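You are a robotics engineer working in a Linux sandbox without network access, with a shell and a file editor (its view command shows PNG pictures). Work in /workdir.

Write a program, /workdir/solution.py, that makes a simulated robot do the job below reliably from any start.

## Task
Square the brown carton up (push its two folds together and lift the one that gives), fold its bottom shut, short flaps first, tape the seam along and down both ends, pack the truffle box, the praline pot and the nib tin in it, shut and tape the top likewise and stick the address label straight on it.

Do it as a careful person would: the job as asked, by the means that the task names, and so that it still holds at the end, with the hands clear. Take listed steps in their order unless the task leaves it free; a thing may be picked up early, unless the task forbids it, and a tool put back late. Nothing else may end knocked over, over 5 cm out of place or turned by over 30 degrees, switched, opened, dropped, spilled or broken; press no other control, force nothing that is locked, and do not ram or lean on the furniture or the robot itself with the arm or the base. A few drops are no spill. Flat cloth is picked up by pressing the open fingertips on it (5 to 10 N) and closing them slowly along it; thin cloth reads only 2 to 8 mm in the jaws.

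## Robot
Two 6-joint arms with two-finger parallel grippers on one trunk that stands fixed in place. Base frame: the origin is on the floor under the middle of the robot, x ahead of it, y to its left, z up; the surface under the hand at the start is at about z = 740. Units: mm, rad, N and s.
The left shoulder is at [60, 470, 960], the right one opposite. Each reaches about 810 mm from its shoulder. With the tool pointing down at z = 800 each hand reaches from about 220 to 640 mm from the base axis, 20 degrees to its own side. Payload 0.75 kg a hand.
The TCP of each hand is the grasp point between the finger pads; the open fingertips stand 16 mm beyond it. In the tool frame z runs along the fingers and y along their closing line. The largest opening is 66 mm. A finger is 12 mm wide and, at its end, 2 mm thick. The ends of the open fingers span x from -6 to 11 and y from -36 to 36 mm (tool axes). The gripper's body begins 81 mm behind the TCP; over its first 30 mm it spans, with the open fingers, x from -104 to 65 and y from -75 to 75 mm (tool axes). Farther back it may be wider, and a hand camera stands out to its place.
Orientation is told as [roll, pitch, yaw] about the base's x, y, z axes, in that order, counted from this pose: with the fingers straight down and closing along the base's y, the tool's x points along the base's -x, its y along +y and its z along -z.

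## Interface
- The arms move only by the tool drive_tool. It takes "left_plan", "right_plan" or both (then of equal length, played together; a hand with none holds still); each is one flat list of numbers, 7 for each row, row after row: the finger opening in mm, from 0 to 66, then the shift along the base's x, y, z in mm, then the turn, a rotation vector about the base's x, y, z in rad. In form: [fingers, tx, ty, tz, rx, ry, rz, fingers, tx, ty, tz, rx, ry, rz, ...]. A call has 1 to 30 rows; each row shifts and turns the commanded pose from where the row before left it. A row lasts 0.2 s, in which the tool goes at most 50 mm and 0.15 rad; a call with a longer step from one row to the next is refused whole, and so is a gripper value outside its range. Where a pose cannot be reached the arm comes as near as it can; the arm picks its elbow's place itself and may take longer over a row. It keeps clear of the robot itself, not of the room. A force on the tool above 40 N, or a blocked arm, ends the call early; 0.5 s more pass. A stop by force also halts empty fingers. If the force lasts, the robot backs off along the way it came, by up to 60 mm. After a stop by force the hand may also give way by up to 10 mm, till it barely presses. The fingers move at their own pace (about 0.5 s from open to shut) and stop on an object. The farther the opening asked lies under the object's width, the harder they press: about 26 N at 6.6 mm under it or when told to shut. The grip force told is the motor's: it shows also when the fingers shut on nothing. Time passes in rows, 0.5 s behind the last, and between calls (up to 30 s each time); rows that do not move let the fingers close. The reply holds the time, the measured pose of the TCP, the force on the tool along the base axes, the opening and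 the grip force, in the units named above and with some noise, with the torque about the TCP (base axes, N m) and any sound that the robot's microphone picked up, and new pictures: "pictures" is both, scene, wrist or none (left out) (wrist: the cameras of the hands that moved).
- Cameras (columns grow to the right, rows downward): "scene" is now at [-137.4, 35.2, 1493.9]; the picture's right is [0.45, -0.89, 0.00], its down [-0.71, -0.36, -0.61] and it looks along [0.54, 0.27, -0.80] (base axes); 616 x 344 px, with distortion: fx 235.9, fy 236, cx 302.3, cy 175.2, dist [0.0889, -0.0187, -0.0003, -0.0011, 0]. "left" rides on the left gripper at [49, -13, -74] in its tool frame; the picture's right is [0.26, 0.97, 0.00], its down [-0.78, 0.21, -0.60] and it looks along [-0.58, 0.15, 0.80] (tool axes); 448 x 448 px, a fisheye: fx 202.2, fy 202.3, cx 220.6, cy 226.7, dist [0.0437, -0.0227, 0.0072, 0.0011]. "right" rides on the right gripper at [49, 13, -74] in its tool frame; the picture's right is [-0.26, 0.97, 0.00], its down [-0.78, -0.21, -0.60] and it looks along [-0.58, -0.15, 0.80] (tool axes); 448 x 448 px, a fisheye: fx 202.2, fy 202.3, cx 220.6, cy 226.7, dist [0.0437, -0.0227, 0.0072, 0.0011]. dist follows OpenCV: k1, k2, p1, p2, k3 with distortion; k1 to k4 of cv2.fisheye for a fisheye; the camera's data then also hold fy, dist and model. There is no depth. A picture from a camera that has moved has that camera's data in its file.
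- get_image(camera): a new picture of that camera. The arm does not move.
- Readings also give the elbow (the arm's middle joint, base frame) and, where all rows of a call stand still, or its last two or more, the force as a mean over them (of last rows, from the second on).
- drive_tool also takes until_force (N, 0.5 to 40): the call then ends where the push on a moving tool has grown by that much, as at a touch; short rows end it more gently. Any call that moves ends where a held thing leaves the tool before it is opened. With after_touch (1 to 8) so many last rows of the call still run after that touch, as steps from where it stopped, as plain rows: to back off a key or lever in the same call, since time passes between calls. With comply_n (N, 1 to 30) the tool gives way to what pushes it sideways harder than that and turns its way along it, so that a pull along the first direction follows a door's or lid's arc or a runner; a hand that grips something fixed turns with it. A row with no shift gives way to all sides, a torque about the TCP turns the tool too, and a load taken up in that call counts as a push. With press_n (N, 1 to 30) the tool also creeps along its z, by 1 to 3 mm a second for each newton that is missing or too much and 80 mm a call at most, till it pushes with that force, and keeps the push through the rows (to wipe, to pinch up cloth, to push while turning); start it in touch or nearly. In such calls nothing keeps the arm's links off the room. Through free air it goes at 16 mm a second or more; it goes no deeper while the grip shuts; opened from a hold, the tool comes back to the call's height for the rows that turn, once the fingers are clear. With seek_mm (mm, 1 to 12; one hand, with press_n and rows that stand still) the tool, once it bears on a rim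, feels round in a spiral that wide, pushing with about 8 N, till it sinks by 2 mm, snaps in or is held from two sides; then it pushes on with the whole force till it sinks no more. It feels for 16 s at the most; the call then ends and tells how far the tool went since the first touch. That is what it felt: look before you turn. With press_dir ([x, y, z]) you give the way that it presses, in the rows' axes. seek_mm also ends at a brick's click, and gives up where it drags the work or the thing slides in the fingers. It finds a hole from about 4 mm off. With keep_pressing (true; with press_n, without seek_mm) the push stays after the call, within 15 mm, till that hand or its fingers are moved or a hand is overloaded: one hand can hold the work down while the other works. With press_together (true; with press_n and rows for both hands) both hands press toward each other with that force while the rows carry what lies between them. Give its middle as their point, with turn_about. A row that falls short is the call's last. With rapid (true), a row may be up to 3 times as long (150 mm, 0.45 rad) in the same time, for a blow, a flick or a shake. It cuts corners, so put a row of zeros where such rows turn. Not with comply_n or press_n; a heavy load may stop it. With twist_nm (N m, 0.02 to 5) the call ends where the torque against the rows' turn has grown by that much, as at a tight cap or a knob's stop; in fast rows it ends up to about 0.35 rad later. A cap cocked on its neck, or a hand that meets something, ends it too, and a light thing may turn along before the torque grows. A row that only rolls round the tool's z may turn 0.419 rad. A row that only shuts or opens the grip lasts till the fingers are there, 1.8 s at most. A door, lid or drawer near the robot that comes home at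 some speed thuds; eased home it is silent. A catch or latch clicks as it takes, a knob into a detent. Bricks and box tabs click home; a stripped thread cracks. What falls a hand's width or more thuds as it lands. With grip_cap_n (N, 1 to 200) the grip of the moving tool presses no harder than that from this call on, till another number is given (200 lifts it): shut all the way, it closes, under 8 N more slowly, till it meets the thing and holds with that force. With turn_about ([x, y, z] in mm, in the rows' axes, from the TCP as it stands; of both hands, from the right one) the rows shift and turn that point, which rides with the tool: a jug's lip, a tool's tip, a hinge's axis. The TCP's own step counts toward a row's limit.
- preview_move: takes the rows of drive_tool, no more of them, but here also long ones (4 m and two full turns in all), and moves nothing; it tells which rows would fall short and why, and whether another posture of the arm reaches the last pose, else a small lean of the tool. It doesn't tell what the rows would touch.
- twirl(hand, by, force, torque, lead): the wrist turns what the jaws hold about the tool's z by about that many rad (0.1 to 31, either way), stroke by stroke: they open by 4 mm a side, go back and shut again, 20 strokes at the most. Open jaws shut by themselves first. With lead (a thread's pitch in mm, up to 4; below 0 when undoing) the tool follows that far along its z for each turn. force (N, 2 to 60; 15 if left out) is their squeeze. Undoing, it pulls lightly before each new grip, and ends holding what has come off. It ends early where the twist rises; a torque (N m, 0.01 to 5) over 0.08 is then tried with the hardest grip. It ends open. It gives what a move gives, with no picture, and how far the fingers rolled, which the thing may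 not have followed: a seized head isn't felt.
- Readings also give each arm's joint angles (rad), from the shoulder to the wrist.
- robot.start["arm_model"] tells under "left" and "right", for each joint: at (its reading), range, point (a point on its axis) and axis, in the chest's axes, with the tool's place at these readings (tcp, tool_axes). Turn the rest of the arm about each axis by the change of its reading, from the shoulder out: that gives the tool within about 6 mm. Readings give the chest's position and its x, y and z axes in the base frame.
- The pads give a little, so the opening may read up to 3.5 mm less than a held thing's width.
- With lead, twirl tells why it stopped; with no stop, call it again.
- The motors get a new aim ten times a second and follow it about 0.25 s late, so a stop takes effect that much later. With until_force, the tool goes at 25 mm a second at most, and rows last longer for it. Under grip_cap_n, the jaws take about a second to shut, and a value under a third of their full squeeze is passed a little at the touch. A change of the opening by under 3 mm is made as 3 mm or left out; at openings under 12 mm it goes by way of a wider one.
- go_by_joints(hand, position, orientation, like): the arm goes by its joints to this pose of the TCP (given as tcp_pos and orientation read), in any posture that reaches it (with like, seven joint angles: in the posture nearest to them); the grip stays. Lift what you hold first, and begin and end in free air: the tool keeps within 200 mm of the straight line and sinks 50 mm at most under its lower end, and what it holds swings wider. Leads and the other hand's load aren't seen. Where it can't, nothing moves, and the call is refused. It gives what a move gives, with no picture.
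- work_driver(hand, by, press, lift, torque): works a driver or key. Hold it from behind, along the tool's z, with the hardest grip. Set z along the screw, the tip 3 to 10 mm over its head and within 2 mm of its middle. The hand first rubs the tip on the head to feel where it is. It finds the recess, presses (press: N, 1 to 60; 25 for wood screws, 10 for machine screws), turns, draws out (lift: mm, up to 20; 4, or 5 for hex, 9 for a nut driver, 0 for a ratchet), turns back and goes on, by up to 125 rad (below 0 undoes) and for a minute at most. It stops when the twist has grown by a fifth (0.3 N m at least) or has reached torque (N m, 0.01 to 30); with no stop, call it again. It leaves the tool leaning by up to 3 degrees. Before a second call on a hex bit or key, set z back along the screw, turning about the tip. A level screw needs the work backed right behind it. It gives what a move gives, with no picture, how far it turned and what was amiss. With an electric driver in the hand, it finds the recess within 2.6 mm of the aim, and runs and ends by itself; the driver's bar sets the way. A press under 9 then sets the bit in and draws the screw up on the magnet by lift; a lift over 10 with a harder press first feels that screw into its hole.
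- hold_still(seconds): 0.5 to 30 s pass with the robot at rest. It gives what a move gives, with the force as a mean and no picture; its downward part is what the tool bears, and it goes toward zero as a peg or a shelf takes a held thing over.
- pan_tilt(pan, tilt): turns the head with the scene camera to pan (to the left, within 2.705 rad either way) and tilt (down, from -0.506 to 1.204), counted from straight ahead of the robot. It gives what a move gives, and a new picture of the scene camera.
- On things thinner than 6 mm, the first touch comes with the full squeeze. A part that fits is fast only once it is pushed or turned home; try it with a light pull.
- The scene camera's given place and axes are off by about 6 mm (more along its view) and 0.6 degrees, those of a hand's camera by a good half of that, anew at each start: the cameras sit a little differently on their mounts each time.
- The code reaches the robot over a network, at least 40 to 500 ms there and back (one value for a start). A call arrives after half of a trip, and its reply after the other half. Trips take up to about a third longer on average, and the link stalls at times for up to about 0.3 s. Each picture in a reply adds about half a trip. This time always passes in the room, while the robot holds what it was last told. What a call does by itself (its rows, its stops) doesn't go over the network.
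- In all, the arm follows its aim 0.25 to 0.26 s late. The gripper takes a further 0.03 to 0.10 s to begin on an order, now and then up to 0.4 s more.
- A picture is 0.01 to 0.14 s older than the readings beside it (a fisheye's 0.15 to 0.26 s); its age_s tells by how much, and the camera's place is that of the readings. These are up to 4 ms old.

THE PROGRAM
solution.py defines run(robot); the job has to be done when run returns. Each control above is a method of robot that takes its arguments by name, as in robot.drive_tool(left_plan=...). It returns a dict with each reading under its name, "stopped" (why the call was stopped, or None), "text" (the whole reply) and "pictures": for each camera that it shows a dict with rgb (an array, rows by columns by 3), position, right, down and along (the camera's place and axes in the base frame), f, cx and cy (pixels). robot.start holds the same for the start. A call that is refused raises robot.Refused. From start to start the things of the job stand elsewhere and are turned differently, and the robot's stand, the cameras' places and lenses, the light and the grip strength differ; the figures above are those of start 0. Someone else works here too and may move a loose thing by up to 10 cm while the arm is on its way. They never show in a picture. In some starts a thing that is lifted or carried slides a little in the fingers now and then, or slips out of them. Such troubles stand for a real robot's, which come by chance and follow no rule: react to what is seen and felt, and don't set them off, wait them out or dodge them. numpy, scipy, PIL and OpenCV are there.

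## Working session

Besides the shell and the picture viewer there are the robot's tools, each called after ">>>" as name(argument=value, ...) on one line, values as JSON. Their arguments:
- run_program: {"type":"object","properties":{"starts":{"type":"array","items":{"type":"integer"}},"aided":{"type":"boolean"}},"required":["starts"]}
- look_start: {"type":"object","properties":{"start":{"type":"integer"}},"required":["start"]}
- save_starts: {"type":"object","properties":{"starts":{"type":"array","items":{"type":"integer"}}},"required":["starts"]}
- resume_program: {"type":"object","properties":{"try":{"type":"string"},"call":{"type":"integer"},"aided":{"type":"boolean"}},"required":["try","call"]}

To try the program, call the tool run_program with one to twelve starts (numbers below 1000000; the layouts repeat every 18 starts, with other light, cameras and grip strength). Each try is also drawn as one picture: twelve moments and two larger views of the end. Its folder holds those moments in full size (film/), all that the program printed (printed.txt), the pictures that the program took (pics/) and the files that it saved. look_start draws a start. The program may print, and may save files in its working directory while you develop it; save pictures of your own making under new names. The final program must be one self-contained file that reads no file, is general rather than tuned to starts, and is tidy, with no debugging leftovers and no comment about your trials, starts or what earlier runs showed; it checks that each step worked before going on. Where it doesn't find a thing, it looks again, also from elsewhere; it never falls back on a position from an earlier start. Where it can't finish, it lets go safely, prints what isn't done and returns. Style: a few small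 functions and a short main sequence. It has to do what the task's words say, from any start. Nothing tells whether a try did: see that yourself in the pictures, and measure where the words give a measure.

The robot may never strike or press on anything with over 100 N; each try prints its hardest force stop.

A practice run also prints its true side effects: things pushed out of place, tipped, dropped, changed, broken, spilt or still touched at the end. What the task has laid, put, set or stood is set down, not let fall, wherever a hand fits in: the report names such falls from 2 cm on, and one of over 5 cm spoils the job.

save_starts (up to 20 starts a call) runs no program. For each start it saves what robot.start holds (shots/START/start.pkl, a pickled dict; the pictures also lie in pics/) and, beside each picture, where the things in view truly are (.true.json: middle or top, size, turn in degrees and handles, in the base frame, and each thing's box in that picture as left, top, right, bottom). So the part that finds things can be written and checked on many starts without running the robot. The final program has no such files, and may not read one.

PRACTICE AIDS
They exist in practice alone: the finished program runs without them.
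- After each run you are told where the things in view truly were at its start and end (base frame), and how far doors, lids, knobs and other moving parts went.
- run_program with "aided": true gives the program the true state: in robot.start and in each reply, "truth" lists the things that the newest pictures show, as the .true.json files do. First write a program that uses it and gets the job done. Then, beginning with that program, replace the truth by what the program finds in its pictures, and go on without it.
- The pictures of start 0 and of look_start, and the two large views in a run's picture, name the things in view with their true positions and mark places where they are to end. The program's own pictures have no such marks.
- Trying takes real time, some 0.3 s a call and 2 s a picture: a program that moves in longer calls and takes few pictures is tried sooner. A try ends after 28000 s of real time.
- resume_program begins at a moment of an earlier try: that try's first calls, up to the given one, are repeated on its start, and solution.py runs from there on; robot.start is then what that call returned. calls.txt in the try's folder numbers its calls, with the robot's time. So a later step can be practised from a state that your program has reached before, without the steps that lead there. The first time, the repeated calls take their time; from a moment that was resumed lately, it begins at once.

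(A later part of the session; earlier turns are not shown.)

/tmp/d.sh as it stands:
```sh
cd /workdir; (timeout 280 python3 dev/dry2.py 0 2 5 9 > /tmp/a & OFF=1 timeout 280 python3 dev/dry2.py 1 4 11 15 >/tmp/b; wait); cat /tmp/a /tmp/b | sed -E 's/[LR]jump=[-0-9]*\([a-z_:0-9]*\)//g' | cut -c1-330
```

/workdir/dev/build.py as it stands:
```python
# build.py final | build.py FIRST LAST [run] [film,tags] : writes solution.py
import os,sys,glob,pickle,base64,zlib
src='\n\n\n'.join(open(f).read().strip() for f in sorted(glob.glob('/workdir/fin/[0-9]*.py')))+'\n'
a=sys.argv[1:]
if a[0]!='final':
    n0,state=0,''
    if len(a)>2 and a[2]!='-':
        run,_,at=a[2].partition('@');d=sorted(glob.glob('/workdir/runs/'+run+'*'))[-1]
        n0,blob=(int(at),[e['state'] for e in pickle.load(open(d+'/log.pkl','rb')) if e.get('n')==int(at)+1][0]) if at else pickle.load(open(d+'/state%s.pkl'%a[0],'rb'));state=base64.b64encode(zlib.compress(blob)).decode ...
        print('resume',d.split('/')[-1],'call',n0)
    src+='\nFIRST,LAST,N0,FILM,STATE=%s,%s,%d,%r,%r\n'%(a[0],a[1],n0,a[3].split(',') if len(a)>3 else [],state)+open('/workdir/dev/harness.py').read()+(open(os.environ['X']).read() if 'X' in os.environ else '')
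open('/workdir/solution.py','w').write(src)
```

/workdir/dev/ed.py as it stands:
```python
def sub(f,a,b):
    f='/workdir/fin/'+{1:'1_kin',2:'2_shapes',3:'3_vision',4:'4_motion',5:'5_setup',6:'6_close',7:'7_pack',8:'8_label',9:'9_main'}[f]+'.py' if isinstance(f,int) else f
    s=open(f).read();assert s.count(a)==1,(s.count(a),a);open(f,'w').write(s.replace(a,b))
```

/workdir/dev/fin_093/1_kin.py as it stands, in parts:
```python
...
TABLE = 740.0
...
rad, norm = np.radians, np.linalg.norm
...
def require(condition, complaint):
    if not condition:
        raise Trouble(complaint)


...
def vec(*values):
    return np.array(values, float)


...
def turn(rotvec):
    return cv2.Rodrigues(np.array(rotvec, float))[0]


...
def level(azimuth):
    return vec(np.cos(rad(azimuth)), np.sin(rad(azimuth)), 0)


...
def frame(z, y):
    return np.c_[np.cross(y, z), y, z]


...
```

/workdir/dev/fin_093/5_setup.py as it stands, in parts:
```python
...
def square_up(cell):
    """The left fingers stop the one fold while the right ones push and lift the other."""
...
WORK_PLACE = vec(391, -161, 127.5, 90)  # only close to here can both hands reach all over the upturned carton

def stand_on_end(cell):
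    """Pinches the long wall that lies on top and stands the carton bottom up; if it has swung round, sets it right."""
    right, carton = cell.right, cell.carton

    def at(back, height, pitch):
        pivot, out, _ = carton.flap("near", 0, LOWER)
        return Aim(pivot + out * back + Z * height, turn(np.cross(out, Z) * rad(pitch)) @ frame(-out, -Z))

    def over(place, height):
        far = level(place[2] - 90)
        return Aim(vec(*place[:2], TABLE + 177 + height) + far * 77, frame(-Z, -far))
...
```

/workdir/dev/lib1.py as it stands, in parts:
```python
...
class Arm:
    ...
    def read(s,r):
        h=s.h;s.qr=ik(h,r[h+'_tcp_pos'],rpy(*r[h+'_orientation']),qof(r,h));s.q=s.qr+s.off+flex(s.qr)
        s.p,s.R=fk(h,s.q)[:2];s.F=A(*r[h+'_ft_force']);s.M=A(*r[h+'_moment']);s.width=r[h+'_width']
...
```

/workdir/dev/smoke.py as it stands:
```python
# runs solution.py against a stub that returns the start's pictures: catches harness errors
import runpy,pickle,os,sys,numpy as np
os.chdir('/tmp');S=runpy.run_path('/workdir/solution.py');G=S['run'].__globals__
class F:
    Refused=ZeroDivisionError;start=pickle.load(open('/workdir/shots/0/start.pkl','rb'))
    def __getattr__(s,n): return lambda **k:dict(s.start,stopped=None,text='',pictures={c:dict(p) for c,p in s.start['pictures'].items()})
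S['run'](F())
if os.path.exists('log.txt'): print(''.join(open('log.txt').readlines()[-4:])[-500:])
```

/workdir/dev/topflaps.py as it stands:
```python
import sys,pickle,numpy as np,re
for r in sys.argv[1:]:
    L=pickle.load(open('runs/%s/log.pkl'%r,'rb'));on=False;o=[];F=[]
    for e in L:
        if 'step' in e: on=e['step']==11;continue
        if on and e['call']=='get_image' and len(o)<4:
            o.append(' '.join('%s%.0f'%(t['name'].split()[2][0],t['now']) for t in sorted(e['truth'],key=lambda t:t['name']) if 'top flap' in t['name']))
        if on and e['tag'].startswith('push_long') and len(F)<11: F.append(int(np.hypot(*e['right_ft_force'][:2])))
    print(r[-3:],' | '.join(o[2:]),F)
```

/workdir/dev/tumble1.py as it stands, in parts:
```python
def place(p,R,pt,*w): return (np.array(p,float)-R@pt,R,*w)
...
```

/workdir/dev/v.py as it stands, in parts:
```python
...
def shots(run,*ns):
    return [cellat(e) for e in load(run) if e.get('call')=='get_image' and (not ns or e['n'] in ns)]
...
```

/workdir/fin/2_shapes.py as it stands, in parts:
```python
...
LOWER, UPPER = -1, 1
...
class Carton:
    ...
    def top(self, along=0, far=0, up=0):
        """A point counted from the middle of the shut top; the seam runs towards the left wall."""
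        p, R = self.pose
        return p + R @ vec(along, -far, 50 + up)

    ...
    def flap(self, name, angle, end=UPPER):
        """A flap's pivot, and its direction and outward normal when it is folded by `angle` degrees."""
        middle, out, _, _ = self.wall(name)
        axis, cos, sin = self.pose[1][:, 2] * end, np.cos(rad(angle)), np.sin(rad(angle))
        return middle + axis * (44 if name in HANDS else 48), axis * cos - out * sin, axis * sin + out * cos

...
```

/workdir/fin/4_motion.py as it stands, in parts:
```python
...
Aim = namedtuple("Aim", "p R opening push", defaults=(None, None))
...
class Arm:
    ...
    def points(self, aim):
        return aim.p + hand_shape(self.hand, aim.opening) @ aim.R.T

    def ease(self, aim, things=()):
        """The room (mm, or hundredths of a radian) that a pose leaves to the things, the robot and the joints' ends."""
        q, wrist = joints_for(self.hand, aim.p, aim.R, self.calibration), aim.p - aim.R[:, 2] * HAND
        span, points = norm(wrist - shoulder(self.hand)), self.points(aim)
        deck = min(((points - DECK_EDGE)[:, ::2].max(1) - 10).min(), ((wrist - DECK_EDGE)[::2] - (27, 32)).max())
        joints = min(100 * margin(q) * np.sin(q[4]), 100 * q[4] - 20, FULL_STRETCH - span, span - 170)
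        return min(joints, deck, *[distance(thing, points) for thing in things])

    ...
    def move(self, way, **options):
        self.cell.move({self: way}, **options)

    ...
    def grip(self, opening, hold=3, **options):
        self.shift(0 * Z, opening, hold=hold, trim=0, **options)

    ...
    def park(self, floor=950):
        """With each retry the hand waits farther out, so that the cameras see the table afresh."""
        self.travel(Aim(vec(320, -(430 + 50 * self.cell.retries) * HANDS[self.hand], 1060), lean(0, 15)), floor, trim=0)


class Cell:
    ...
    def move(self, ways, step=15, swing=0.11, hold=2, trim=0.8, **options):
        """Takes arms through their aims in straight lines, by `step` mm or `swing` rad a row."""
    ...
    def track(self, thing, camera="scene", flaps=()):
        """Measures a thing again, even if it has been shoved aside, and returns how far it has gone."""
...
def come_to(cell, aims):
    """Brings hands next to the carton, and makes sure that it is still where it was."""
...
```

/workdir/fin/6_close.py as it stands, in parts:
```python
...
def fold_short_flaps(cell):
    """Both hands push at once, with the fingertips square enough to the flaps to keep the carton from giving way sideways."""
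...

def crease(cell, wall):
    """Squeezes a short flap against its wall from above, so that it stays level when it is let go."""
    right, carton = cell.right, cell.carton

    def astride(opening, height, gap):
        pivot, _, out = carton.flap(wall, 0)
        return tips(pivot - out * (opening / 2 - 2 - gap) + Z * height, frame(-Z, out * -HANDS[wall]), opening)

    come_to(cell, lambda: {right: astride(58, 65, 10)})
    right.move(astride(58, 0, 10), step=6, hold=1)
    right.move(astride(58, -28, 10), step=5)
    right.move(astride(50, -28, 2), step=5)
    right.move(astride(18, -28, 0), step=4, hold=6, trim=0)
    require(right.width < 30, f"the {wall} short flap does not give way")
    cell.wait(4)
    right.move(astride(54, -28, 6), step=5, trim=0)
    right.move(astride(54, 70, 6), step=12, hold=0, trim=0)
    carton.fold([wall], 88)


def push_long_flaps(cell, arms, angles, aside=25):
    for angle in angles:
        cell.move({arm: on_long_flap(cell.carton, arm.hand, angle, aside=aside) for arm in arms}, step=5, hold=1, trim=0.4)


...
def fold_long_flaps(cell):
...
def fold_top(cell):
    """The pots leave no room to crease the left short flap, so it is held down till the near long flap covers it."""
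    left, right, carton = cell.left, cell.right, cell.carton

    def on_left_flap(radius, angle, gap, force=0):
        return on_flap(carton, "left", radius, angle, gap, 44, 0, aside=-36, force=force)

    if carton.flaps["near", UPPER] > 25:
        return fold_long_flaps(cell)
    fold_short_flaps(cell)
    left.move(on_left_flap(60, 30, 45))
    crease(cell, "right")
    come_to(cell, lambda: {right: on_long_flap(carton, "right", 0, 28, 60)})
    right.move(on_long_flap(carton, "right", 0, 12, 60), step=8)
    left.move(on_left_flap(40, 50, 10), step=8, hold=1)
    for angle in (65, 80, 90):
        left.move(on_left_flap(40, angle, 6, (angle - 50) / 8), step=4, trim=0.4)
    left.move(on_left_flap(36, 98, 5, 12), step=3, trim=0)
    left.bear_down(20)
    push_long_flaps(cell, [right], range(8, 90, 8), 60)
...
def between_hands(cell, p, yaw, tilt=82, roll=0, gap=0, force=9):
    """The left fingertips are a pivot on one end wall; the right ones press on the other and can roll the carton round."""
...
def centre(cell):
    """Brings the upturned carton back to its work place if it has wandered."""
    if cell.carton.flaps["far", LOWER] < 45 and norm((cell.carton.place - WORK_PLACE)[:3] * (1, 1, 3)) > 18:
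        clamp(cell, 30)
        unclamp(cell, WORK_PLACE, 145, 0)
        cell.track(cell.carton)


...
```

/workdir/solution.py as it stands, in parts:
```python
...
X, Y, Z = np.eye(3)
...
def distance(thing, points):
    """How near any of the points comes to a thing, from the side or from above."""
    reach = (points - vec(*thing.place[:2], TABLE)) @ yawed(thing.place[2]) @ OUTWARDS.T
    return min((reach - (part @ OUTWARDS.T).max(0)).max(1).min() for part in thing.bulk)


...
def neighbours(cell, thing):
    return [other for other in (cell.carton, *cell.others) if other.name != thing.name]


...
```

```bash
cd /workdir && sed -i 's/astride(18, -28, 0)/astride(20, -28, 0)/' fin/6_close.py; cat > /tmp/t.py <<'E'
exec(open('/workdir/dev/v.py').read())
c,v=shots('100_start122',501)[0];C=c.carton
for pl in ((390,-168,125),(410,-140,130),(434,-111,135),(420,-120,120),(433,-129,152),(370,-190,115)):
    C.place[:3]=pl;o=[]
    for depth in (30,20):
        P=between_hands(c,C.top(up=-depth),pl[2]);Q=between_hands(c,C.top(up=35-depth),pl[2],gap=32)
        o.append([(round(min(a.ease(P[a]),a.ease(Q[a]))),round(a.points(P[a])[:,2].min()-TABLE)) for a in c.arms])
    far=level(pl[2]-90)
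    o.append([round(c.right.ease(Aim(vec(*pl[:2],TABLE+103+h)+far*77,frame(-Z,-far)))) for h in(0,98)])
    print(pl,*o)
E
python3 /tmp/t.py
```

```text
(390, -168, 125) [(-13, 5), (11, -19)] [(-7, 15), (13, -9)] [47, 44]
(410, -140, 130) [(-14, 5), (-6, -19)] [(-7, 15), (-4, -9)] [34, 11]
(434, -111, 135) [(-10, 5), (-46, -19)] [(-7, 15), (-44, -9)] [-3, -24]
(420, -120, 120) [(-5, 5), (8, -19)] [(-4, 15), (11, -9)] [15, -7]
(433, -129, 152) [(-33, 5), (-120, -19)] [(-23, 15), (-119, -9)] [14, -8]
(370, -190, 115) [(0, 5), (27, -19)] [(0, 15), (30, -9)] [54, 71]
```

```bash
cd /workdir && python3 - <<'E'
exec(open('/workdir/dev/ed.py').read())
s=open('fin/5_setup.py').read();i=s.index('def stand_on_end')
s=s[:i]+'''def astray(carton):
    return norm((carton.place - WORK_PLACE)[:3] * (1, 1, 3))


def astride_wall(place, z, side):
    """The right hand over the near (1) or the far (-1) wall of a standing carton."""
    near = level(place[2] + 90)
    return Aim(vec(*place[:2], z) + near * 77 * side, frame(-Z, near))


def carry_by_wall(cell, way, end):
    """Pinches the wall that is between the fingers and stands the carton at its work place."""
    right, carton = cell.right, cell.carton
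    right.grip(0)
    require(1 < right.width < 8, "the carton's wall is not between the fingers")
    right.holding = carton
    right.move(way, swing=0.08, trim=0)
    right.move(end._replace(p=end.p + Z * 15), step=10)
    right.move(end, step=4, trim=0)
    right.holding = None
    carton.place[:], carton.standing = WORK_PLACE, True
    right.grip(40)
    right.park(floor=carton.rim)
    cell.track(carton)


def set_right(cell):
    """Fetches the open carton back if it has swung round or has been pushed far off."""
    right, carton = cell.right, cell.carton
    z = carton.top(up=3)[2]
    if astray(carton) > 30:
        come_to(cell, lambda: {right: astride_wall(carton.place, z + 98, 1)._replace(opening=44)})
        right.move(astride_wall(carton.place, z, 1), step=10)
        carry_by_wall(cell, [astride_wall(place, z + 20, 1) for place in (carton.place, WORK_PLACE)], astride_wall(WORK_PLACE, z, 1))


def stand_on_end(cell):
    """Takes the lying carton by the long wall that is on top, and stands it bottom up."""
    right, carton = cell.right, cell.carton

    def at(back, height, pitch):
        pivot, out, _ = carton.flap("near", 0, LOWER)
        return Aim(pivot + out * back + Z * height, turn(np.cross(out, Z) * rad(pitch)) @ frame(-out, -Z))

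    if not carton.standing:
        square_up(cell)
        come_to(cell, lambda: {right: at(100, 110, 30)._replace(opening=60)})
        right.move(at(104, 24, 14), step=20)
        right.move([at(50, 14, 5), at(5, 0, 0)], step=10)
        above, end = (astride_wall(WORK_PLACE, TABLE + 177 + height, -1) for height in (40, 0))
        carry_by_wall(cell, [at(5, 80, 15), at(-25, 130, 50), above], end)


'''
open('fin/5_setup.py','w').write(s)
sub(6,'''        stand_on_end(cell)
        centre(cell)
''','''        set_right(cell)
        centre(cell)
''')
sub(6,'''        return fold_long_flaps(cell)
    fold_short_flaps(cell)
''','''        return fold_long_flaps(cell)
    set_right(cell)
    fold_short_flaps(cell)
''')
sub(6,'norm((cell.carton.place - WORK_PLACE)[:3] * (1, 1, 3)) > 18','astray(cell.carton) > 18')
E
cat > /tmp/t.py <<'E'
exec(open('/workdir/dev/v.py').read())
c,v=shots('100_start122',501)[0];C=c.carton
for z in (843,917):
  for pl in ((391,-161,127.5),(434,-111,135),(420,-120,120),(433,-129,152),(370,-190,115),(380,-160,100),(400,-150,175),(400,-170,190),(350,-200,150),(360,-140,80)):
    print(z,pl,[[round(c.right.ease(astride_wall(vec(*pl),z+h,s))) for h in(0,98)] for s in(1,-1)],end='; ')
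  print()
E
python3 /tmp/t.py; grep -h "stand_on_end<fold_bottom\|come_to" runs/100_start1*/log.txt | grep -c stand_on_end; for s in 120 121 122 123 124 125 126 127 128 129 130 131; do echo -n "$(grep -B1 -m1 '== step 4' runs/100_start$s/log.txt | head -1 | sed 's/.*carton//; s/ q.*//')"; done; echo; for s in 120 121 122 124 125 126 127 128 129 130 131; do echo -n "$(awk '/== step 11/{exit} /fit s carton/{l=$0} END{print l}' runs/100_start$s/log.txt | sed 's/.*carton//; s/ q.*//')"; done
```

```text
843 (391, -161, 127.5) [[65, 95], [45, 38]]; 843 (434, -111, 135) [[63, 85], [-3, -24]]; 843 (420, -120, 120) [[64, 88], [15, -7]]; 843 (433, -129, 152) [[64, 87], [14, -8]]; 843 (370, -190, 115) [[45, 82], [54, 71]]; 843 (380, -160, 100) [[51, 82], [50, 56]]; 843 (400, -150, 175) [[46, 54], [46, 41]]; 843 (400, -170, 190) [[20, 24], [49, 54]]; 843 (350, -200, 150) [[51, 78], [58, 77]]; 843 (360, -140, 80) [[45, 82], [54, 71]]; 
917 (391, -161, 127.5) [[88, 80], [46, 10]]; 917 (434, -111, 135) [[80, 73], [-18, -50]]; 917 (420, -120, 120) [[83, 74], [0, -33]]; 917 (433, -129, 152) [[82, 74], [-1, -34]]; 917 (370, -190, 115) [[73, 81], [68, 44]]; 917 (380, -160, 100) [[74, 79], [62, 27]]; 917 (400, -150, 175) [[53, 58], [48, 13]]; 917 (400, -170, 190) [[23, 25], [53, 39]]; 917 (350, -200, 150) [[71, 82], [73, 63]]; 917 (360, -140, 80) [[60, 77], [68, 44]]; 
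0
 [393,-160,127,91] [394,-159,127,91] [393,-158,128,90] [391,-162,128,92] [393,-161,127,91] [393,-160,128,92] [394,-163,128,91] [391,-159,127,92] [394,-163,129,90] [397,-161,127,91] [392,-159,128,91] [394,-160,128,91]
 [392,-165,124,89] [393,-161,124,86] [393,-163,125,88] [392,-164,125,88] [391,-166,125,89] [394,-164,124,89] [391,-165,124,89] [393,-164,125,89] [395,-165,125,91] [394,-165,125,88] [395,-162,124,89]
```

```bash
cd /workdir && python3 - <<'E'
s=open('fin/6_close.py').read();a=s[s.index('def crease'):s.index('def push_long_flaps')]
open('dev/x_jam.py','w').write('\ncrease1=crease\n'+a.replace('def crease','def crease0').replace('astride(20, -28','astride(25, -27')+'def crease(cell,wall): (crease1 if cell.retries else crease0)(cell,wall)\n')
E
sh /tmp/d.sh; python3 dev/smoke.py 2>&1 | tail -1; X=dev/x_jam.py python3 dev/build.py 11 12 100_start122 carry_by_wall,set_right
```

```text
0   Rq5=7(set_down:266)  Lq5=7(fold_short_flaps:28)  skew (5, 90) 
2   Rq5=7(set_down:266)  Lq5=7(fold_short_flaps:28)  skew (5, 90) 
5   Rq5=7(set_down:266)  Lq5=7(fold_short_flaps:28)  skew (-25, 90) 
9   Rq5=7(set_down:266)  Lq5=7(fold_short_flaps:28)  skew (30, 90) 
1   Rq5=6(set_down:266)  Lq5=4(fold_short_flaps:28)  skew (10, 90) 
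4   Rq5=-1(set_down:266)  Lq5=4(fold_short_flaps:28)  skew (-45, -90) Lcarton=4(take_label:36) 
11    Lq5=7(fold_short_flaps:28)  skew (10, 90) 
15   Llabel=6(pick_up:229) Rq5=5(set_down:266)  Lq5=7(fold_short_flaps:28)  skew (10, 90) 

resume 100_start122 call 449
```

>>> resume_program(try="100_start122", call=449, aided=true)

```text
start 122: the program ran to its end; ended at 1310 s after 190 calls; force stops 0; side effects: none; picture: runs/102_start122/film.png
truly, at the start (base frame, mm): truffle box middle [400.0, 187.0, 757.0], turned 78.0 degrees; brown carton inside top [481.0, -128.0, 818.0], turned -106.0 degrees; praline pot middle [458.0, 61.0, 773.0], turned -46.0 degrees; nib tin middle [616.0, 263.0, 776.0], turned 177.0 degrees; address label middle [637.0, 104.0, 815.0], turned -70.0 degrees; brown carton front bottom flap middle [438.0, -115.0, 742.0], turned to 0.0 degrees (shut 90.0, open 0.0); brown carton left bottom flap middle [452.0, -82.0, 748.0], turned to 0.0 degrees (shut 90.0, open 0.0); brown carton back bottom flap middle [396.0, -259.0, 751.0], turned to 0.0 degrees (shut 90.0, open 0.0); brown carton left wall middle [531.0, -106.0, 748.0], turned to 2.0 degrees (shut 90.0, open 0.0); brown carton back wall middle [479.0, -283.0, 751.0], turned to 178.0 degrees (shut 90.0, open 0.0); brown carton left top flap middle [610.0, -129.0, 748.0], turned to 0.0 degrees (shut 90.0, open 0.0); brown carton front top flap middle [604.0, -164.0, 742.0], turned to 0.0 degrees (shut 90.0, open 0.0); brown carton back top flap middle [562.0, -308.0, 751.0], turned to 0.0 degrees (shut 90.0, open 0.0); label feeder middle [662.0, 113.0, 777.0], turned -70.0 degrees
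truly, at the end (base frame, mm): brown carton middle [463.0, -117.0, 790.0], turned -56.0 degrees; address label middle [637.0, 104.0, 815.0], turned -70.0 degrees; red tape gun middle [482.0, -529.0, 769.0], turned 9.0 degrees; brown carton right top flap middle [440.0, -222.0, 834.0], turned to 89.9 degrees (shut 90.0, open 0.0); brown carton back top flap middle [368.0, -183.0, 838.0], turned to 90.2 degrees (shut 90.0, open 0.0); brown carton right wall middle [461.0, -254.0, 790.0], turned to 88.8 degrees (shut 90.0, open 0.0); brown carton back wall middle [336.0, -204.0, 790.0], turned to 91.2 degrees (shut 90.0, open 0.0); brown carton front top flap middle [431.0, -138.0, 838.0], turned to 90.2 degrees (shut 90.0, open 0.0); brown carton left top flap middle [359.0, -99.0, 834.0], turned to 89.9 degrees (shut 90.0, open 0.0)
truly, parts that move: brown carton front bottom flap turns from 90 (shut) to 0 (open) degrees: 0 at the start, 0 to 90.1 on the way, 90 at the end; brown carton left bottom flap turns from 90 (shut) to 0 (open) degrees: 0 at the start, 0 to 89.9 on the way, 89.7 at the end; brown carton back bottom flap turns from 90 (shut) to 0 (open) degrees: 0 at the start, 0 to 90.2 on the way, 90 at the end; brown carton left wall turns from 90 (shut) to 0 (open) degrees: 2 at the start, 2 to 88.9 on the way, 88.8 at the end; brown carton back wall turns from 90 (shut) to 0 (open) degrees: 178 at the start, 91.1 to 178 on the way, 91.2 at the end; brown carton left top flap turns from 90 (shut) to 0 (open) degrees: 0 at the start, 0 to 99.9 on the way, 89.9 at the end; brown carton front top flap turns from 90 (shut) to 0 (open) degrees: 0 at the start, 0 to 90.3 on the way, 90.2 at the end; brown carton back top flap turns from 90 (shut) to 0 (open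) degrees: 0 at the start, 0 to 90.6 on the way, 90.2 at the end
Trouble with taping the top: stopped in row 10 (right hand): the held thing left the tool; the commanded pose is now the measured one.
```

```bash
cd /workdir && python3 dev/topflaps.py 102_start122; grep "crease<\|bear_d\|Trouble\|== step\|>> stop\|thud" runs/102_start122/log.txt | cut -c1-110 | head -24;  grep -v "^    [~a-zA-Z^]\|^  File\|^$\|^Traceback\|heard: rip" runs/102_start122/log.txt | grep -B6 -A3 -m1 "row 10.*left the tool" | cut -c1-120
```

```text
122 b0 f1 l52 r86 | b90 f1 l90 r91 [7, 9, 10, 10, 9, 6, 4, 4, 1, 1, 2]
== step 11 folding the top call 449 cpu 0
482 bear_down<fold_top L[373,-64,849] e[1,5,0] F[1,-1,20] w0.0 
496 bear_down<fold_top R[376,-184,856] e[0,-4,0] F[0,1,18] w0.0 
== step 12 taping the top call 517 cpu 1
   >> stopped in row 10 (right hand): the held thing left the tool; the commanded pose is now the measured one
    raise Trouble(complaint)
<run_path>.Trouble: stopped in row 10 (right hand): the held thing left the tool; the commanded pose is now th
== step 12 taping the top call 530 cpu 10
  519 fit r tape gun [500,-538,26] q 64 err [-5.1 -0.2  0.7] z769
520 pick_up<take_gun R[469,-572,808] e[-2,-1,-2] F[-2,1,3] w49.8 
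  521 fit r tape gun [501,-537,26] q 58 err [-4.3  0.6  1. ] z769
522 pick_up<take_gun R[471,-570,792] e[0,0,-1] F[-3,3,2] w49.8 
523 pick_up<take_gun R[472,-570,764] e[1,1,-1] F[-4,2,2] w49.8 
524 pick_up<take_gun R[473,-570,764] e[1,1,-1] F[0,1,1] w22.0 
   >> stopped in row 10 (right hand): the held thing left the tool; the commanded pose is now the measured one
525 take_gun<tape_seam R[477,-571,834] e[5,0,9] F[1,-1,0] w0.0 
<run_path>.Trouble: stopped in row 10 (right hand): the held thing left the tool; the commanded pose is now the measured
526 manages<stand_back L[323,430,1061] e[2,-2,-4] F[-4,1,-3] w30.0 
```

```bash
cd /workdir && grep "crease0<\|>> stop" runs/102_start122/log.txt | head -9| cut -c1-110; python3 - <<'E'
s=open('dev/x_jam.py').read()
open('dev/x_jam.py','w').write(s.replace('astride(25, -27','astride(29, -24').replace('right.width < 30','right.width < 40'))
E
X=dev/x_jam.py python3 dev/build.py 11 11 100_start122 carry_by_wall,set_right,crease0
```

```text
467 crease0<crease R[447,-239,853] e[-1,3,3] F[0,0,6] w57.2 
468 crease0<crease R[448,-242,822] e[0,0,0] F[-1,0,4] w57.0 
469 crease0<crease R[446,-240,821] e[1,-1,-1] F[1,0,4] w50.0 
470 crease0<crease R[446,-244,821] e[-5,3,-2] F[-7,-3,1] w24.0 
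472 crease0<crease R[446,-241,822] e[0,-1,0] F[1,0,4] w54.0 
473 crease0<crease R[444,-241,919] e[-2,0,-1] F[0,1,-5] w53.8 
   >> stopped in row 10 (right hand): the held thing left the tool; the commanded pose is now the measured one
resume 100_start122 call 449
```

>>> resume_program(try="100_start122", call=449, aided=true)

```text
start 122: the program ran to its end; ended at 1204 s after 132 calls; force stops 0; side effects: none; picture: runs/103_start122/film.png
truly, at the start (base frame, mm): truffle box middle [400.0, 187.0, 757.0], turned 78.0 degrees; brown carton inside top [481.0, -128.0, 818.0], turned -106.0 degrees; praline pot middle [458.0, 61.0, 773.0], turned -46.0 degrees; nib tin middle [616.0, 263.0, 776.0], turned 177.0 degrees; address label middle [637.0, 104.0, 815.0], turned -70.0 degrees; brown carton front bottom flap middle [438.0, -115.0, 742.0], turned to 0.0 degrees (shut 90.0, open 0.0); brown carton left bottom flap middle [452.0, -82.0, 748.0], turned to 0.0 degrees (shut 90.0, open 0.0); brown carton back bottom flap middle [396.0, -259.0, 751.0], turned to 0.0 degrees (shut 90.0, open 0.0); brown carton left wall middle [531.0, -106.0, 748.0], turned to 2.0 degrees (shut 90.0, open 0.0); brown carton back wall middle [479.0, -283.0, 751.0], turned to 178.0 degrees (shut 90.0, open 0.0); brown carton left top flap middle [610.0, -129.0, 748.0], turned to 0.0 degrees (shut 90.0, open 0.0); brown carton front top flap middle [604.0, -164.0, 742.0], turned to 0.0 degrees (shut 90.0, open 0.0); brown carton back top flap middle [562.0, -308.0, 751.0], turned to 0.0 degrees (shut 90.0, open 0.0); label feeder middle [662.0, 113.0, 777.0], turned -70.0 degrees
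truly, at the end (base frame, mm): brown carton middle [460.0, -106.0, 790.0], turned -51.0 degrees; truffle box middle [426.0, -172.0, 763.0], turned -140.0 degrees; praline pot middle [412.0, -117.0, 779.0], turned -5.0 degrees; address label middle [637.0, 104.0, 815.0], turned -70.0 degrees; brown carton back top flap middle [366.0, -186.0, 861.0], turned to 53.1 degrees (shut 90.0, open 0.0); red tape gun middle [505.0, -538.0, 769.0], turned 25.0 degrees; brown carton right top flap middle [447.0, -213.0, 835.0], turned to 88.5 degrees (shut 90.0, open 0.0); brown carton back wall middle [342.0, -205.0, 790.0], turned to 91.0 degrees (shut 90.0, open 0.0); brown carton right wall middle [472.0, -242.0, 790.0], turned to 89.0 degrees (shut 90.0, open 0.0); brown carton front top flap middle [437.0, -125.0, 862.0], turned to 51.5 degrees (shut 90.0, open 0.0); brown carton right bottom flap middle [447.0, -213.0, 745.0], turned to 89.7 degrees (shut 90.0, open 0.0); brown carton left top flap middle [355.0, -98.0, 836.0], turned to 87.8 degrees (shut 90.0, open 0.0)
truly, parts that move: brown carton front bottom flap turns from 90 (shut) to 0 (open) degrees: 0 at the start, 0 to 90.1 on the way, 90 at the end; brown carton left bottom flap turns from 90 (shut) to 0 (open) degrees: 0 at the start, 0 to 89.9 on the way, 89.7 at the end; brown carton back bottom flap turns from 90 (shut) to 0 (open) degrees: 0 at the start, 0 to 90.2 on the way, 90 at the end; brown carton left wall turns from 90 (shut) to 0 (open) degrees: 2 at the start, 2 to 89 on the way, 89 at the end; brown carton back wall turns from 90 (shut) to 0 (open) degrees: 178 at the start, 91 to 178 on the way, 91 at the end; brown carton left top flap turns from 90 (shut) to 0 (open) degrees: 0 at the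 start, 0 to 100.1 on the way, 87.8 at the end; brown carton front top flap turns from 90 (shut) to 0 (open) degrees: 0 at the start, 0 to 90.3 on the way, 51.5 at the end; brown carton back top flap turns from 90 (shut) to 0 (open) degrees: 0 at the start, -0.7 to 91 on the way, 53.1 at the end
Trouble with folding the top: the near long flap has not folded.
```

```bash
cd /workdir && grep "wall<\|set_right<\|bear_d\|fit s carton" runs/103_start122/log.txt | awk 'NR>3' | cut -c1-140 | sed 's/b[bfrl]*f=90 //g' | grep -v "q [5-8][0-9] " | head -20
```

```text
483 bear_down<fold_top L[374,-69,849] e[0,2,0] F[1,-2,23] w0.0 
497 bear_down<fold_top R[377,-194,830] e[-4,-8,-16] F[-2,1,2] w0.0 
  502 fit s carton [439,-100,141,89] q 95 err [-8.5 -1.3  0.6  0.4] z790
  502 fit s carton [439,-100,142,90] q 94 err [-8.7 -1.1  0.7  0.7] z790
  502 fit s carton [439,-100,142,89] q 91 err [-8.2 -1.7  0.7 -0. ] z790
  504 fit s carton [439,-100,141,89] q 96 err [-9.  -1.5  0.4  0.4] z790
505 set_right<fold_top R[392,-159,847] e[2,1,4] F[0,0,3] w44.0 | ltf=60 lw=89 rrtf=74 [447,-98,141,89,790]
506 carry_by_wall<set_right R[392,-159,845] e[1,1,2] F[2,1,6] w3.0 | ltf=59 lw=89 rrtf=74 [447,-98,141,89,790]
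507 carry_by_wall<set_right R[329,-209,860] e[-1,-2,-3] F[6,7,-7] w3.5 | ltf=59 lw=89 rtf=74 [395,-164,127,89,797]
508 carry_by_wall<set_right R[328,-210,855] e[-1,-2,-3] F[-2,-1,-1] w3.2 | ltf=59 lw=89 rtf=74 [395,-163,128,89,795]
509 carry_by_wall<set_right R[331,-207,845] e[1,0,2] F[-1,-1,7] w3.0 | ltf=59 lw=89 rtf=74 [399,-159,127,89,790]
510 carry_by_wall<set_right R[331,-207,845] e[2,1,2] F[0,-1,3] w40.0 | ltf=59 lw=89 rtf=74 [400,-159,128,89,790]
  512 fit s carton [393,-160,128,89] q 97 err [-7.6 -1.7  0.8  0.1] z790
  516 fit s carton [393,-160,129,89] q 98 err [-7.2 -2.1  0.9  0.4] z790
  529 fit s carton [392,-159,128,89] q 96 err [-8.  -1.2  0.8 -0.2] z790
  539 fit s carton [393,-157,130,91] q 95 err [-8.3 -1.   1.2  1.7] z790
546 bear_down<fold_top L[369,-62,848] e[3,5,0] F[2,-1,20] w0.0 
560 bear_down<fold_top R[380,-182,855] e[-1,-5,0] F[0,1,22] w0.0 
  564 fit s carton [393,-158,130,89] q 99 err [-7.5 -2.3  0.6  0.1] z790
  581 fit s carton [394,-158,130,89] q 98 err [-7.  -2.1  0.4  0.1] z790 flaps [52,53] btf=53 ftf=52 ltf=88 rrtf=88
```

```bash
cd /workdir && python3 dev/build.py final && python3 -m pyflakes solution.py 2>&1 | head; python3 -c "import ast;ast.parse(open('solution.py').read())"; wc -l solution.py; awk 'length>132' solution.py | cut -c1-150; grep -c "DEV HARNESS" solution.py; cp solution.py dev/solution_104.py; cp -r fin dev/fin_104; head -12 solution.py
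```

```text
python3.13: No module named pyflakes
1692 solution.py
    require(min(distance(other, thing.at(Z[None])) for other in neighbours(cell, thing)) > 0, f"the {thing.name} is not on the table")
        carry_by_wall(cell, [astride_wall(place, z + 20, 1) for place in (carton.place, WORK_PLACE)], astride_wall(WORK_PLACE, z, 1))
0
"""Sets up, packs, tapes and labels a shipping carton with two arms. Units: mm, N; angles as noted."""
from collections import namedtuple
from contextlib import suppress
from copy import copy, deepcopy
from functools import cache

import cv2
import numpy as np
from scipy.ndimage import map_coordinates
from scipy.spatial.transform import Rotation

X, Y, Z = np.eye(3)
```

```bash
cd /workdir && python3 - <<'E'
exec(open('/workdir/dev/ed.py').read())
sub(4,'''    require(min(distance(other, thing.at(Z[None])) for other in neighbours(cell, thing)) > 0, f"the {thing.name} is not on the table")
''','''    room = min(distance(other, thing.at(Z[None])) for other in neighbours(cell, thing))
    require(room > 0, f"the {thing.name} is not on the table")
''')
sub(5,'''        carry_by_wall(cell, [astride_wall(place, z + 20, 1) for place in (carton.place, WORK_PLACE)], astride_wall(WORK_PLACE, z, 1))
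''','''        way = [astride_wall(place, z + 20, 1) for place in (carton.place, WORK_PLACE)]
        carry_by_wall(cell, way, astride_wall(WORK_PLACE, z, 1))
''')
E
python3 dev/smoke.py 2>&1 | tail -2; timeout 250 python3 dev/dry2.py 3 | cut -c1-300; python3 dev/build.py final; cp solution.py dev/solution_104.py; cp fin/* dev/fin_104/; grep -c HARNESS solution.py; tail -8 solution.py
```

```text
== end call 498 cpu 49

3 Ljump=7(fold_short_flaps:28) Ljump=7(run_tape:226) Rq5=7(set_down:266) Ljump=3(fold_short_flaps:28) Lq5=7(fold_short_flaps:28) Ljump=2(run_tape:226) skew (-20, 90) 
0


def run(robot):
    cell = Cell(robot)
    for number, (name, step) in enumerate(STEPS):
        if not attempt(cell, name, step):
            print("Not done: " + ", ".join(name for name, _ in STEPS[number:]) + ".")
            return
```

>>> run_program(starts=[132,133,134,135,136,137,138,139,140,141,142,143])

```text
start 132: the program ran to its end; ended at 1424 s after 676 calls; force stops 1, the hardest at 40 N; side effects: none; picture: runs/104_start132/film.png
truly, at the start (base frame, mm): brown carton middle [395.0, -111.0, 742.0], turned -66.0 degrees; truffle box middle [475.0, 250.0, 757.0], turned 8.0 degrees; brown carton inside top [356.0, -128.0, 818.0], turned -66.0 degrees; praline pot middle [395.0, 113.0, 773.0], turned 51.0 degrees; nib tin middle [266.0, 304.0, 776.0], turned -92.0 degrees; address label middle [569.0, 57.0, 815.0], turned -67.0 degrees; brown carton left bottom flap middle [305.0, -112.0, 748.0], turned to 0.0 degrees (shut 90.0, open 0.0); label feeder middle [593.0, 67.0, 777.0], turned -67.0 degrees; brown carton front bottom flap middle [316.0, -146.0, 742.0], turned to 0.0 degrees (shut 90.0, open 0.0); brown carton left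 wall middle [380.0, -79.0, 748.0], turned to 2.0 degrees (shut 90.0, open 0.0); brown carton left top flap middle [456.0, -45.0, 748.0], turned to 0.0 degrees (shut 90.0, open 0.0); brown carton back bottom flap middle [377.0, -283.0, 751.0], turned to 0.0 degrees (shut 90.0, open 0.0); brown carton front top flap middle [474.0, -76.0, 742.0], turned to 0.0 degrees (shut 90.0, open 0.0); brown carton back wall middle [455.0, -248.0, 751.0], turned to 178.0 degrees (shut 90.0, open 0.0); brown carton back top flap middle [534.0, -213.0, 751.0], turned to 0.0 degrees (shut 90.0, open 0.0)
truly, at the end (base frame, mm): brown carton middle [460.0, -116.0, 790.0], turned -56.0 degrees; address label middle [431.0, -144.0, 840.0], turned -143.0 degrees; brown carton right top flap middle [438.0, -223.0, 834.0], turned to 89.9 degrees (shut 90.0, open 0.0); brown carton back top flap middle [368.0, -185.0, 838.0], turned to 90.2 degrees (shut 90.0, open 0.0); brown carton right wall middle [461.0, -254.0, 790.0], turned to 87.6 degrees (shut 90.0, open 0.0); brown carton back wall middle [336.0, -207.0, 790.0], turned to 92.4 degrees (shut 90.0, open 0.0); brown carton front top flap middle [428.0, -137.0, 838.0], turned to 90.2 degrees (shut 90.0, open 0.0); red tape gun middle [555.0, -441.0, 769.0], turned 13.0 degrees; brown carton left top flap middle [358.0, -99.0, 834.0], turned to 89.9 degrees (shut 90.0, open 0.0); brown carton back bottom flap middle [368.0, -185.0, 742.0], turned to 90.0 degrees (shut 90.0, open 0.0)
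truly, parts that move: brown carton left bottom flap turns from 90 (shut) to 0 (open) degrees: 0 at the start, 0 to 151.3 on the way, 89.7 at the end; brown carton front bottom flap turns from 90 (shut) to 0 (open) degrees: 0 at the start, 0 to 90.4 on the way, 90 at the end; brown carton left wall turns from 90 (shut) to 0 (open) degrees: 2 at the start, 2 to 135 on the way, 87.6 at the end; brown carton left top flap turns from 90 (shut) to 0 (open) degrees: 0 at the start, -2 to 99.9 on the way, 89.9 at the end; brown carton back bottom flap turns from 90 (shut) to 0 (open) degrees: 0 at the start, 0 to 90.3 on the way, 90 at the end; brown carton front top flap turns from 90 (shut) to 0 (open) degrees: 0 at the start, 0 to 90.3 on the way, 90.2 at the end; brown carton back wall turns from 90 (shut) to 0 (open) degrees: 178 at the start, 45 to 178 on the way, 92.4 at the end; brown carton back top flap turns from 90 (shut) to 0 (open) degrees: 0 at the start, -1.1 to 90.4 on the way, 90.2 at the end
Trouble with squaring the carton up: stopped in row 4 (left hand): the force on the tool passed its limit at 40 N (the readings are from after the stop); the commanded pose is now the measured one.

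start 133: the program ran to its end; ended at 1531 s after 658 calls; force stops 0; side effects: none; picture: runs/104_start133/film.png
truly, at the start (base frame, mm): brown carton middle [462.0, -105.0, 742.0], turned -96.0 degrees; truffle box middle [474.0, 111.0, 757.0], turned -94.0 degrees; brown carton inside top [421.0, -101.0, 818.0], turned -96.0 degrees; praline pot middle [470.0, 268.0, 773.0], turned -172.0 degrees; nib tin middle [387.0, 317.0, 776.0], turned 5.0 degrees; address label middle [638.0, 195.0, 815.0], turned -106.0 degrees; brown carton left bottom flap middle [384.0, -61.0, 748.0], turned to 0.0 degrees (shut 90.0, open 0.0); brown carton front bottom flap middle [377.0, -96.0, 742.0], turned to 0.0 degrees (shut 90.0, open 0.0); brown carton left wall middle [466.0, -70.0, 748.0], turned to 2.0 degrees (shut 90.0, open 0.0); brown carton back bottom flap middle [360.0, -245.0, 751.0], turned to 0.0 degrees (shut 90.0, open 0.0); brown carton back wall middle [446.0, -254.0, 751.0], turned to 178.0 degrees (shut 90.0, open 0.0); brown carton left top flap middle [548.0, -80.0, 748.0], turned to 0.0 degrees (shut 90.0, open 0.0); brown carton front top flap middle [548.0, -115.0, 742.0], turned to 0.0 degrees (shut 90.0, open 0.0); label feeder middle [663.0, 188.0, 777.0], turned -106.0 degrees; brown carton back top flap middle [532.0, -264.0, 751.0], turned to 0.0 degrees (shut 90.0, open 0.0)
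truly, at the end (base frame, mm): brown carton middle [459.0, -124.0, 790.0], turned -57.0 degrees; address label middle [421.0, -148.0, 840.0], turned -148.0 degrees; brown carton right top flap middle [435.0, -230.0, 834.0], turned to 89.9 degrees (shut 90.0, open 0.0); brown carton back top flap middle [365.0, -191.0, 838.0], turned to 90.1 degrees (shut 90.0, open 0.0); brown carton right wall middle [457.0, -261.0, 790.0], turned to 88.0 degrees (shut 90.0, open 0.0); brown carton back wall middle [333.0, -212.0, 790.0], turned to 92.0 degrees (shut 90.0, open 0.0); red tape gun middle [491.0, -489.0, 769.0], turned 24.0 degrees; brown carton front top flap middle [427.0, -144.0, 838.0], turned to 90.2 degrees (shut 90.0, open 0.0); brown carton left top flap middle [357.0, -105.0, 834.0], turned to 89.9 degrees (shut 90.0, open 0.0)
truly, parts that move: brown carton left bottom flap turns from 90 (shut) to 0 (open) degrees: 0 at the start, 0 to 150.6 on the way, 89.7 at the end; brown carton front bottom flap turns from 90 (shut) to 0 (open) degrees: 0 at the start, 0 to 90.4 on the way, 90 at the end; brown carton left wall turns from 90 (shut) to 0 (open) degrees: 2 at the start, 2 to 135 on the way, 88 at the end; brown carton back bottom flap turns from 90 (shut) to 0 (open) degrees: 0 at the start, 0 to 90.3 on the way, 90 at the end; brown carton back wall turns from 90 (shut) to 0 (open) degrees: 178 at the start, 45 to 178 on the way, 92 at the end; brown carton left top flap turns from 90 (shut) to 0 (open) degrees: 0 at the start, 0 to 99.8 on the way, 89.9 at the end; brown carton front top flap turns from 90 (shut) to 0 (open) degrees: 0 at the start, -0.3 to 90.3 on the way, 90.2 at the end; brown carton back top flap turns from 90 (shut) to 0 (open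) degrees: 0 at the start, -0.4 to 90.4 on the way, 90.1 at the end

start 134: the program ran to its end; ended at 1325 s after 662 calls; force stops 0; side effects: none; picture: runs/104_start134/film.png
truly, at the start (base frame, mm): truffle box middle [490.0, 204.0, 757.0], turned -55.0 degrees; brown carton inside top [463.0, -99.0, 818.0], turned -101.0 degrees; praline pot middle [381.0, 294.0, 773.0], turned -32.0 degrees; nib tin middle [379.0, 129.0, 776.0], turned 10.0 degrees; address label middle [634.0, 168.0, 815.0], turned -81.0 degrees; brown carton back bottom flap middle [392.0, -238.0, 751.0], turned to 0.0 degrees (shut 90.0, open 0.0); brown carton front bottom flap middle [420.0, -91.0, 742.0], turned to 0.0 degrees (shut 90.0, open 0.0); brown carton left bottom flap middle [430.0, -57.0, 748.0], turned to 0.0 degrees (shut 90.0, open 0.0); brown carton back wall middle [476.0, -255.0, 751.0], turned to 178.0 degrees (shut 90.0, open 0.0); brown carton left wall middle [511.0, -73.0, 748.0], turned to 2.0 degrees (shut 90.0, open 0.0); brown carton back top flap middle [561.0, -271.0, 751.0], turned to 0.0 degrees (shut 90.0, open 0.0); brown carton front top flap middle [589.0, -124.0, 742.0], turned to 0.0 degrees (shut 90.0, open 0.0); brown carton left top flap middle [592.0, -88.0, 748.0], turned to 0.0 degrees (shut 90.0, open 0.0); label feeder middle [659.0, 172.0, 777.0], turned -81.0 degrees
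truly, at the end (base frame, mm): brown carton middle [449.0, -112.0, 790.0], turned -56.0 degrees; address label middle [408.0, -133.0, 840.0], turned -145.0 degrees; brown carton right top flap middle [427.0, -219.0, 834.0], turned to 89.9 degrees (shut 90.0, open 0.0); brown carton back top flap middle [357.0, -181.0, 838.0], turned to 90.2 degrees (shut 90.0, open 0.0); brown carton right wall middle [449.0, -250.0, 790.0], turned to 87.6 degrees (shut 90.0, open 0.0); brown carton back wall middle [325.0, -203.0, 790.0], turned to 92.4 degrees (shut 90.0, open 0.0); red tape gun middle [482.0, -481.0, 769.0], turned 7.0 degrees; brown carton front top flap middle [417.0, -133.0, 838.0], turned to 90.2 degrees (shut 90.0, open 0.0); brown carton left top flap middle [347.0, -95.0, 834.0], turned to 89.9 degrees (shut 90.0, open 0.0)
truly, parts that move: brown carton back bottom flap turns from 90 (shut) to 0 (open) degrees: 0 at the start, -0.1 to 90.3 on the way, 90 at the end; brown carton front bottom flap turns from 90 (shut) to 0 (open) degrees: 0 at the start, 0 to 90.4 on the way, 90 at the end; brown carton left bottom flap turns from 90 (shut) to 0 (open) degrees: 0 at the start, 0 to 152.9 on the way, 89.7 at the end; brown carton back wall turns from 90 (shut) to 0 (open) degrees: 178 at the start, 45 to 178 on the way, 92.4 at the end; brown carton left wall turns from 90 (shut) to 0 (open) degrees: 2 at the start, 2 to 135 on the way, 87.6 at the end; brown carton back top flap turns from 90 (shut) to 0 (open) degrees: 0 at the start, 0 to 90.4 on the way, 90.2 at the end; brown carton front top flap turns from 90 (shut) to 0 (open) degrees: 0 at the start, -0.1 to 90.3 on the way, 90.2 at the end; brown carton left top flap turns from 90 (shut) to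 0 (open) degrees: 0 at the start, -1.5 to 99.8 on the way, 89.9 at the end

start 135: the program ran to its end; ended at 1478 s after 669 calls; force stops 0; side effects: none; picture: runs/104_start135/film.png
truly, at the start (base frame, mm): truffle box middle [342.0, 144.0, 757.0], turned -13.0 degrees; brown carton inside top [438.0, -73.0, 818.0], turned -82.0 degrees; praline pot middle [603.0, 88.0, 773.0], turned 32.0 degrees; nib tin middle [338.0, 292.0, 776.0], turned 52.0 degrees; address label middle [477.0, 260.0, 815.0], turned -86.0 degrees; brown carton left bottom flap middle [393.0, -44.0, 748.0], turned to 0.0 degrees (shut 90.0, open 0.0); brown carton front bottom flap middle [394.0, -79.0, 742.0], turned to 0.0 degrees (shut 90.0, open 0.0); brown carton back bottom flap middle [414.0, -228.0, 751.0], turned to 0.0 degrees (shut 90.0, open 0.0); brown carton left wall middle [475.0, -33.0, 748.0], turned to 2.0 degrees (shut 90.0, open 0.0); brown carton back wall middle [500.0, -216.0, 751.0], turned to 178.0 degrees (shut 90.0, open 0.0); brown carton left top flap middle [557.0, -22.0, 748.0], turned to 0.0 degrees (shut 90.0, open 0.0); brown carton front top flap middle [565.0, -56.0, 742.0], turned to 0.0 degrees (shut 90.0, open 0.0); brown carton back top flap middle [585.0, -205.0, 751.0], turned to 0.0 degrees (shut 90.0, open 0.0); label feeder middle [503.0, 262.0, 777.0], turned -86.0 degrees
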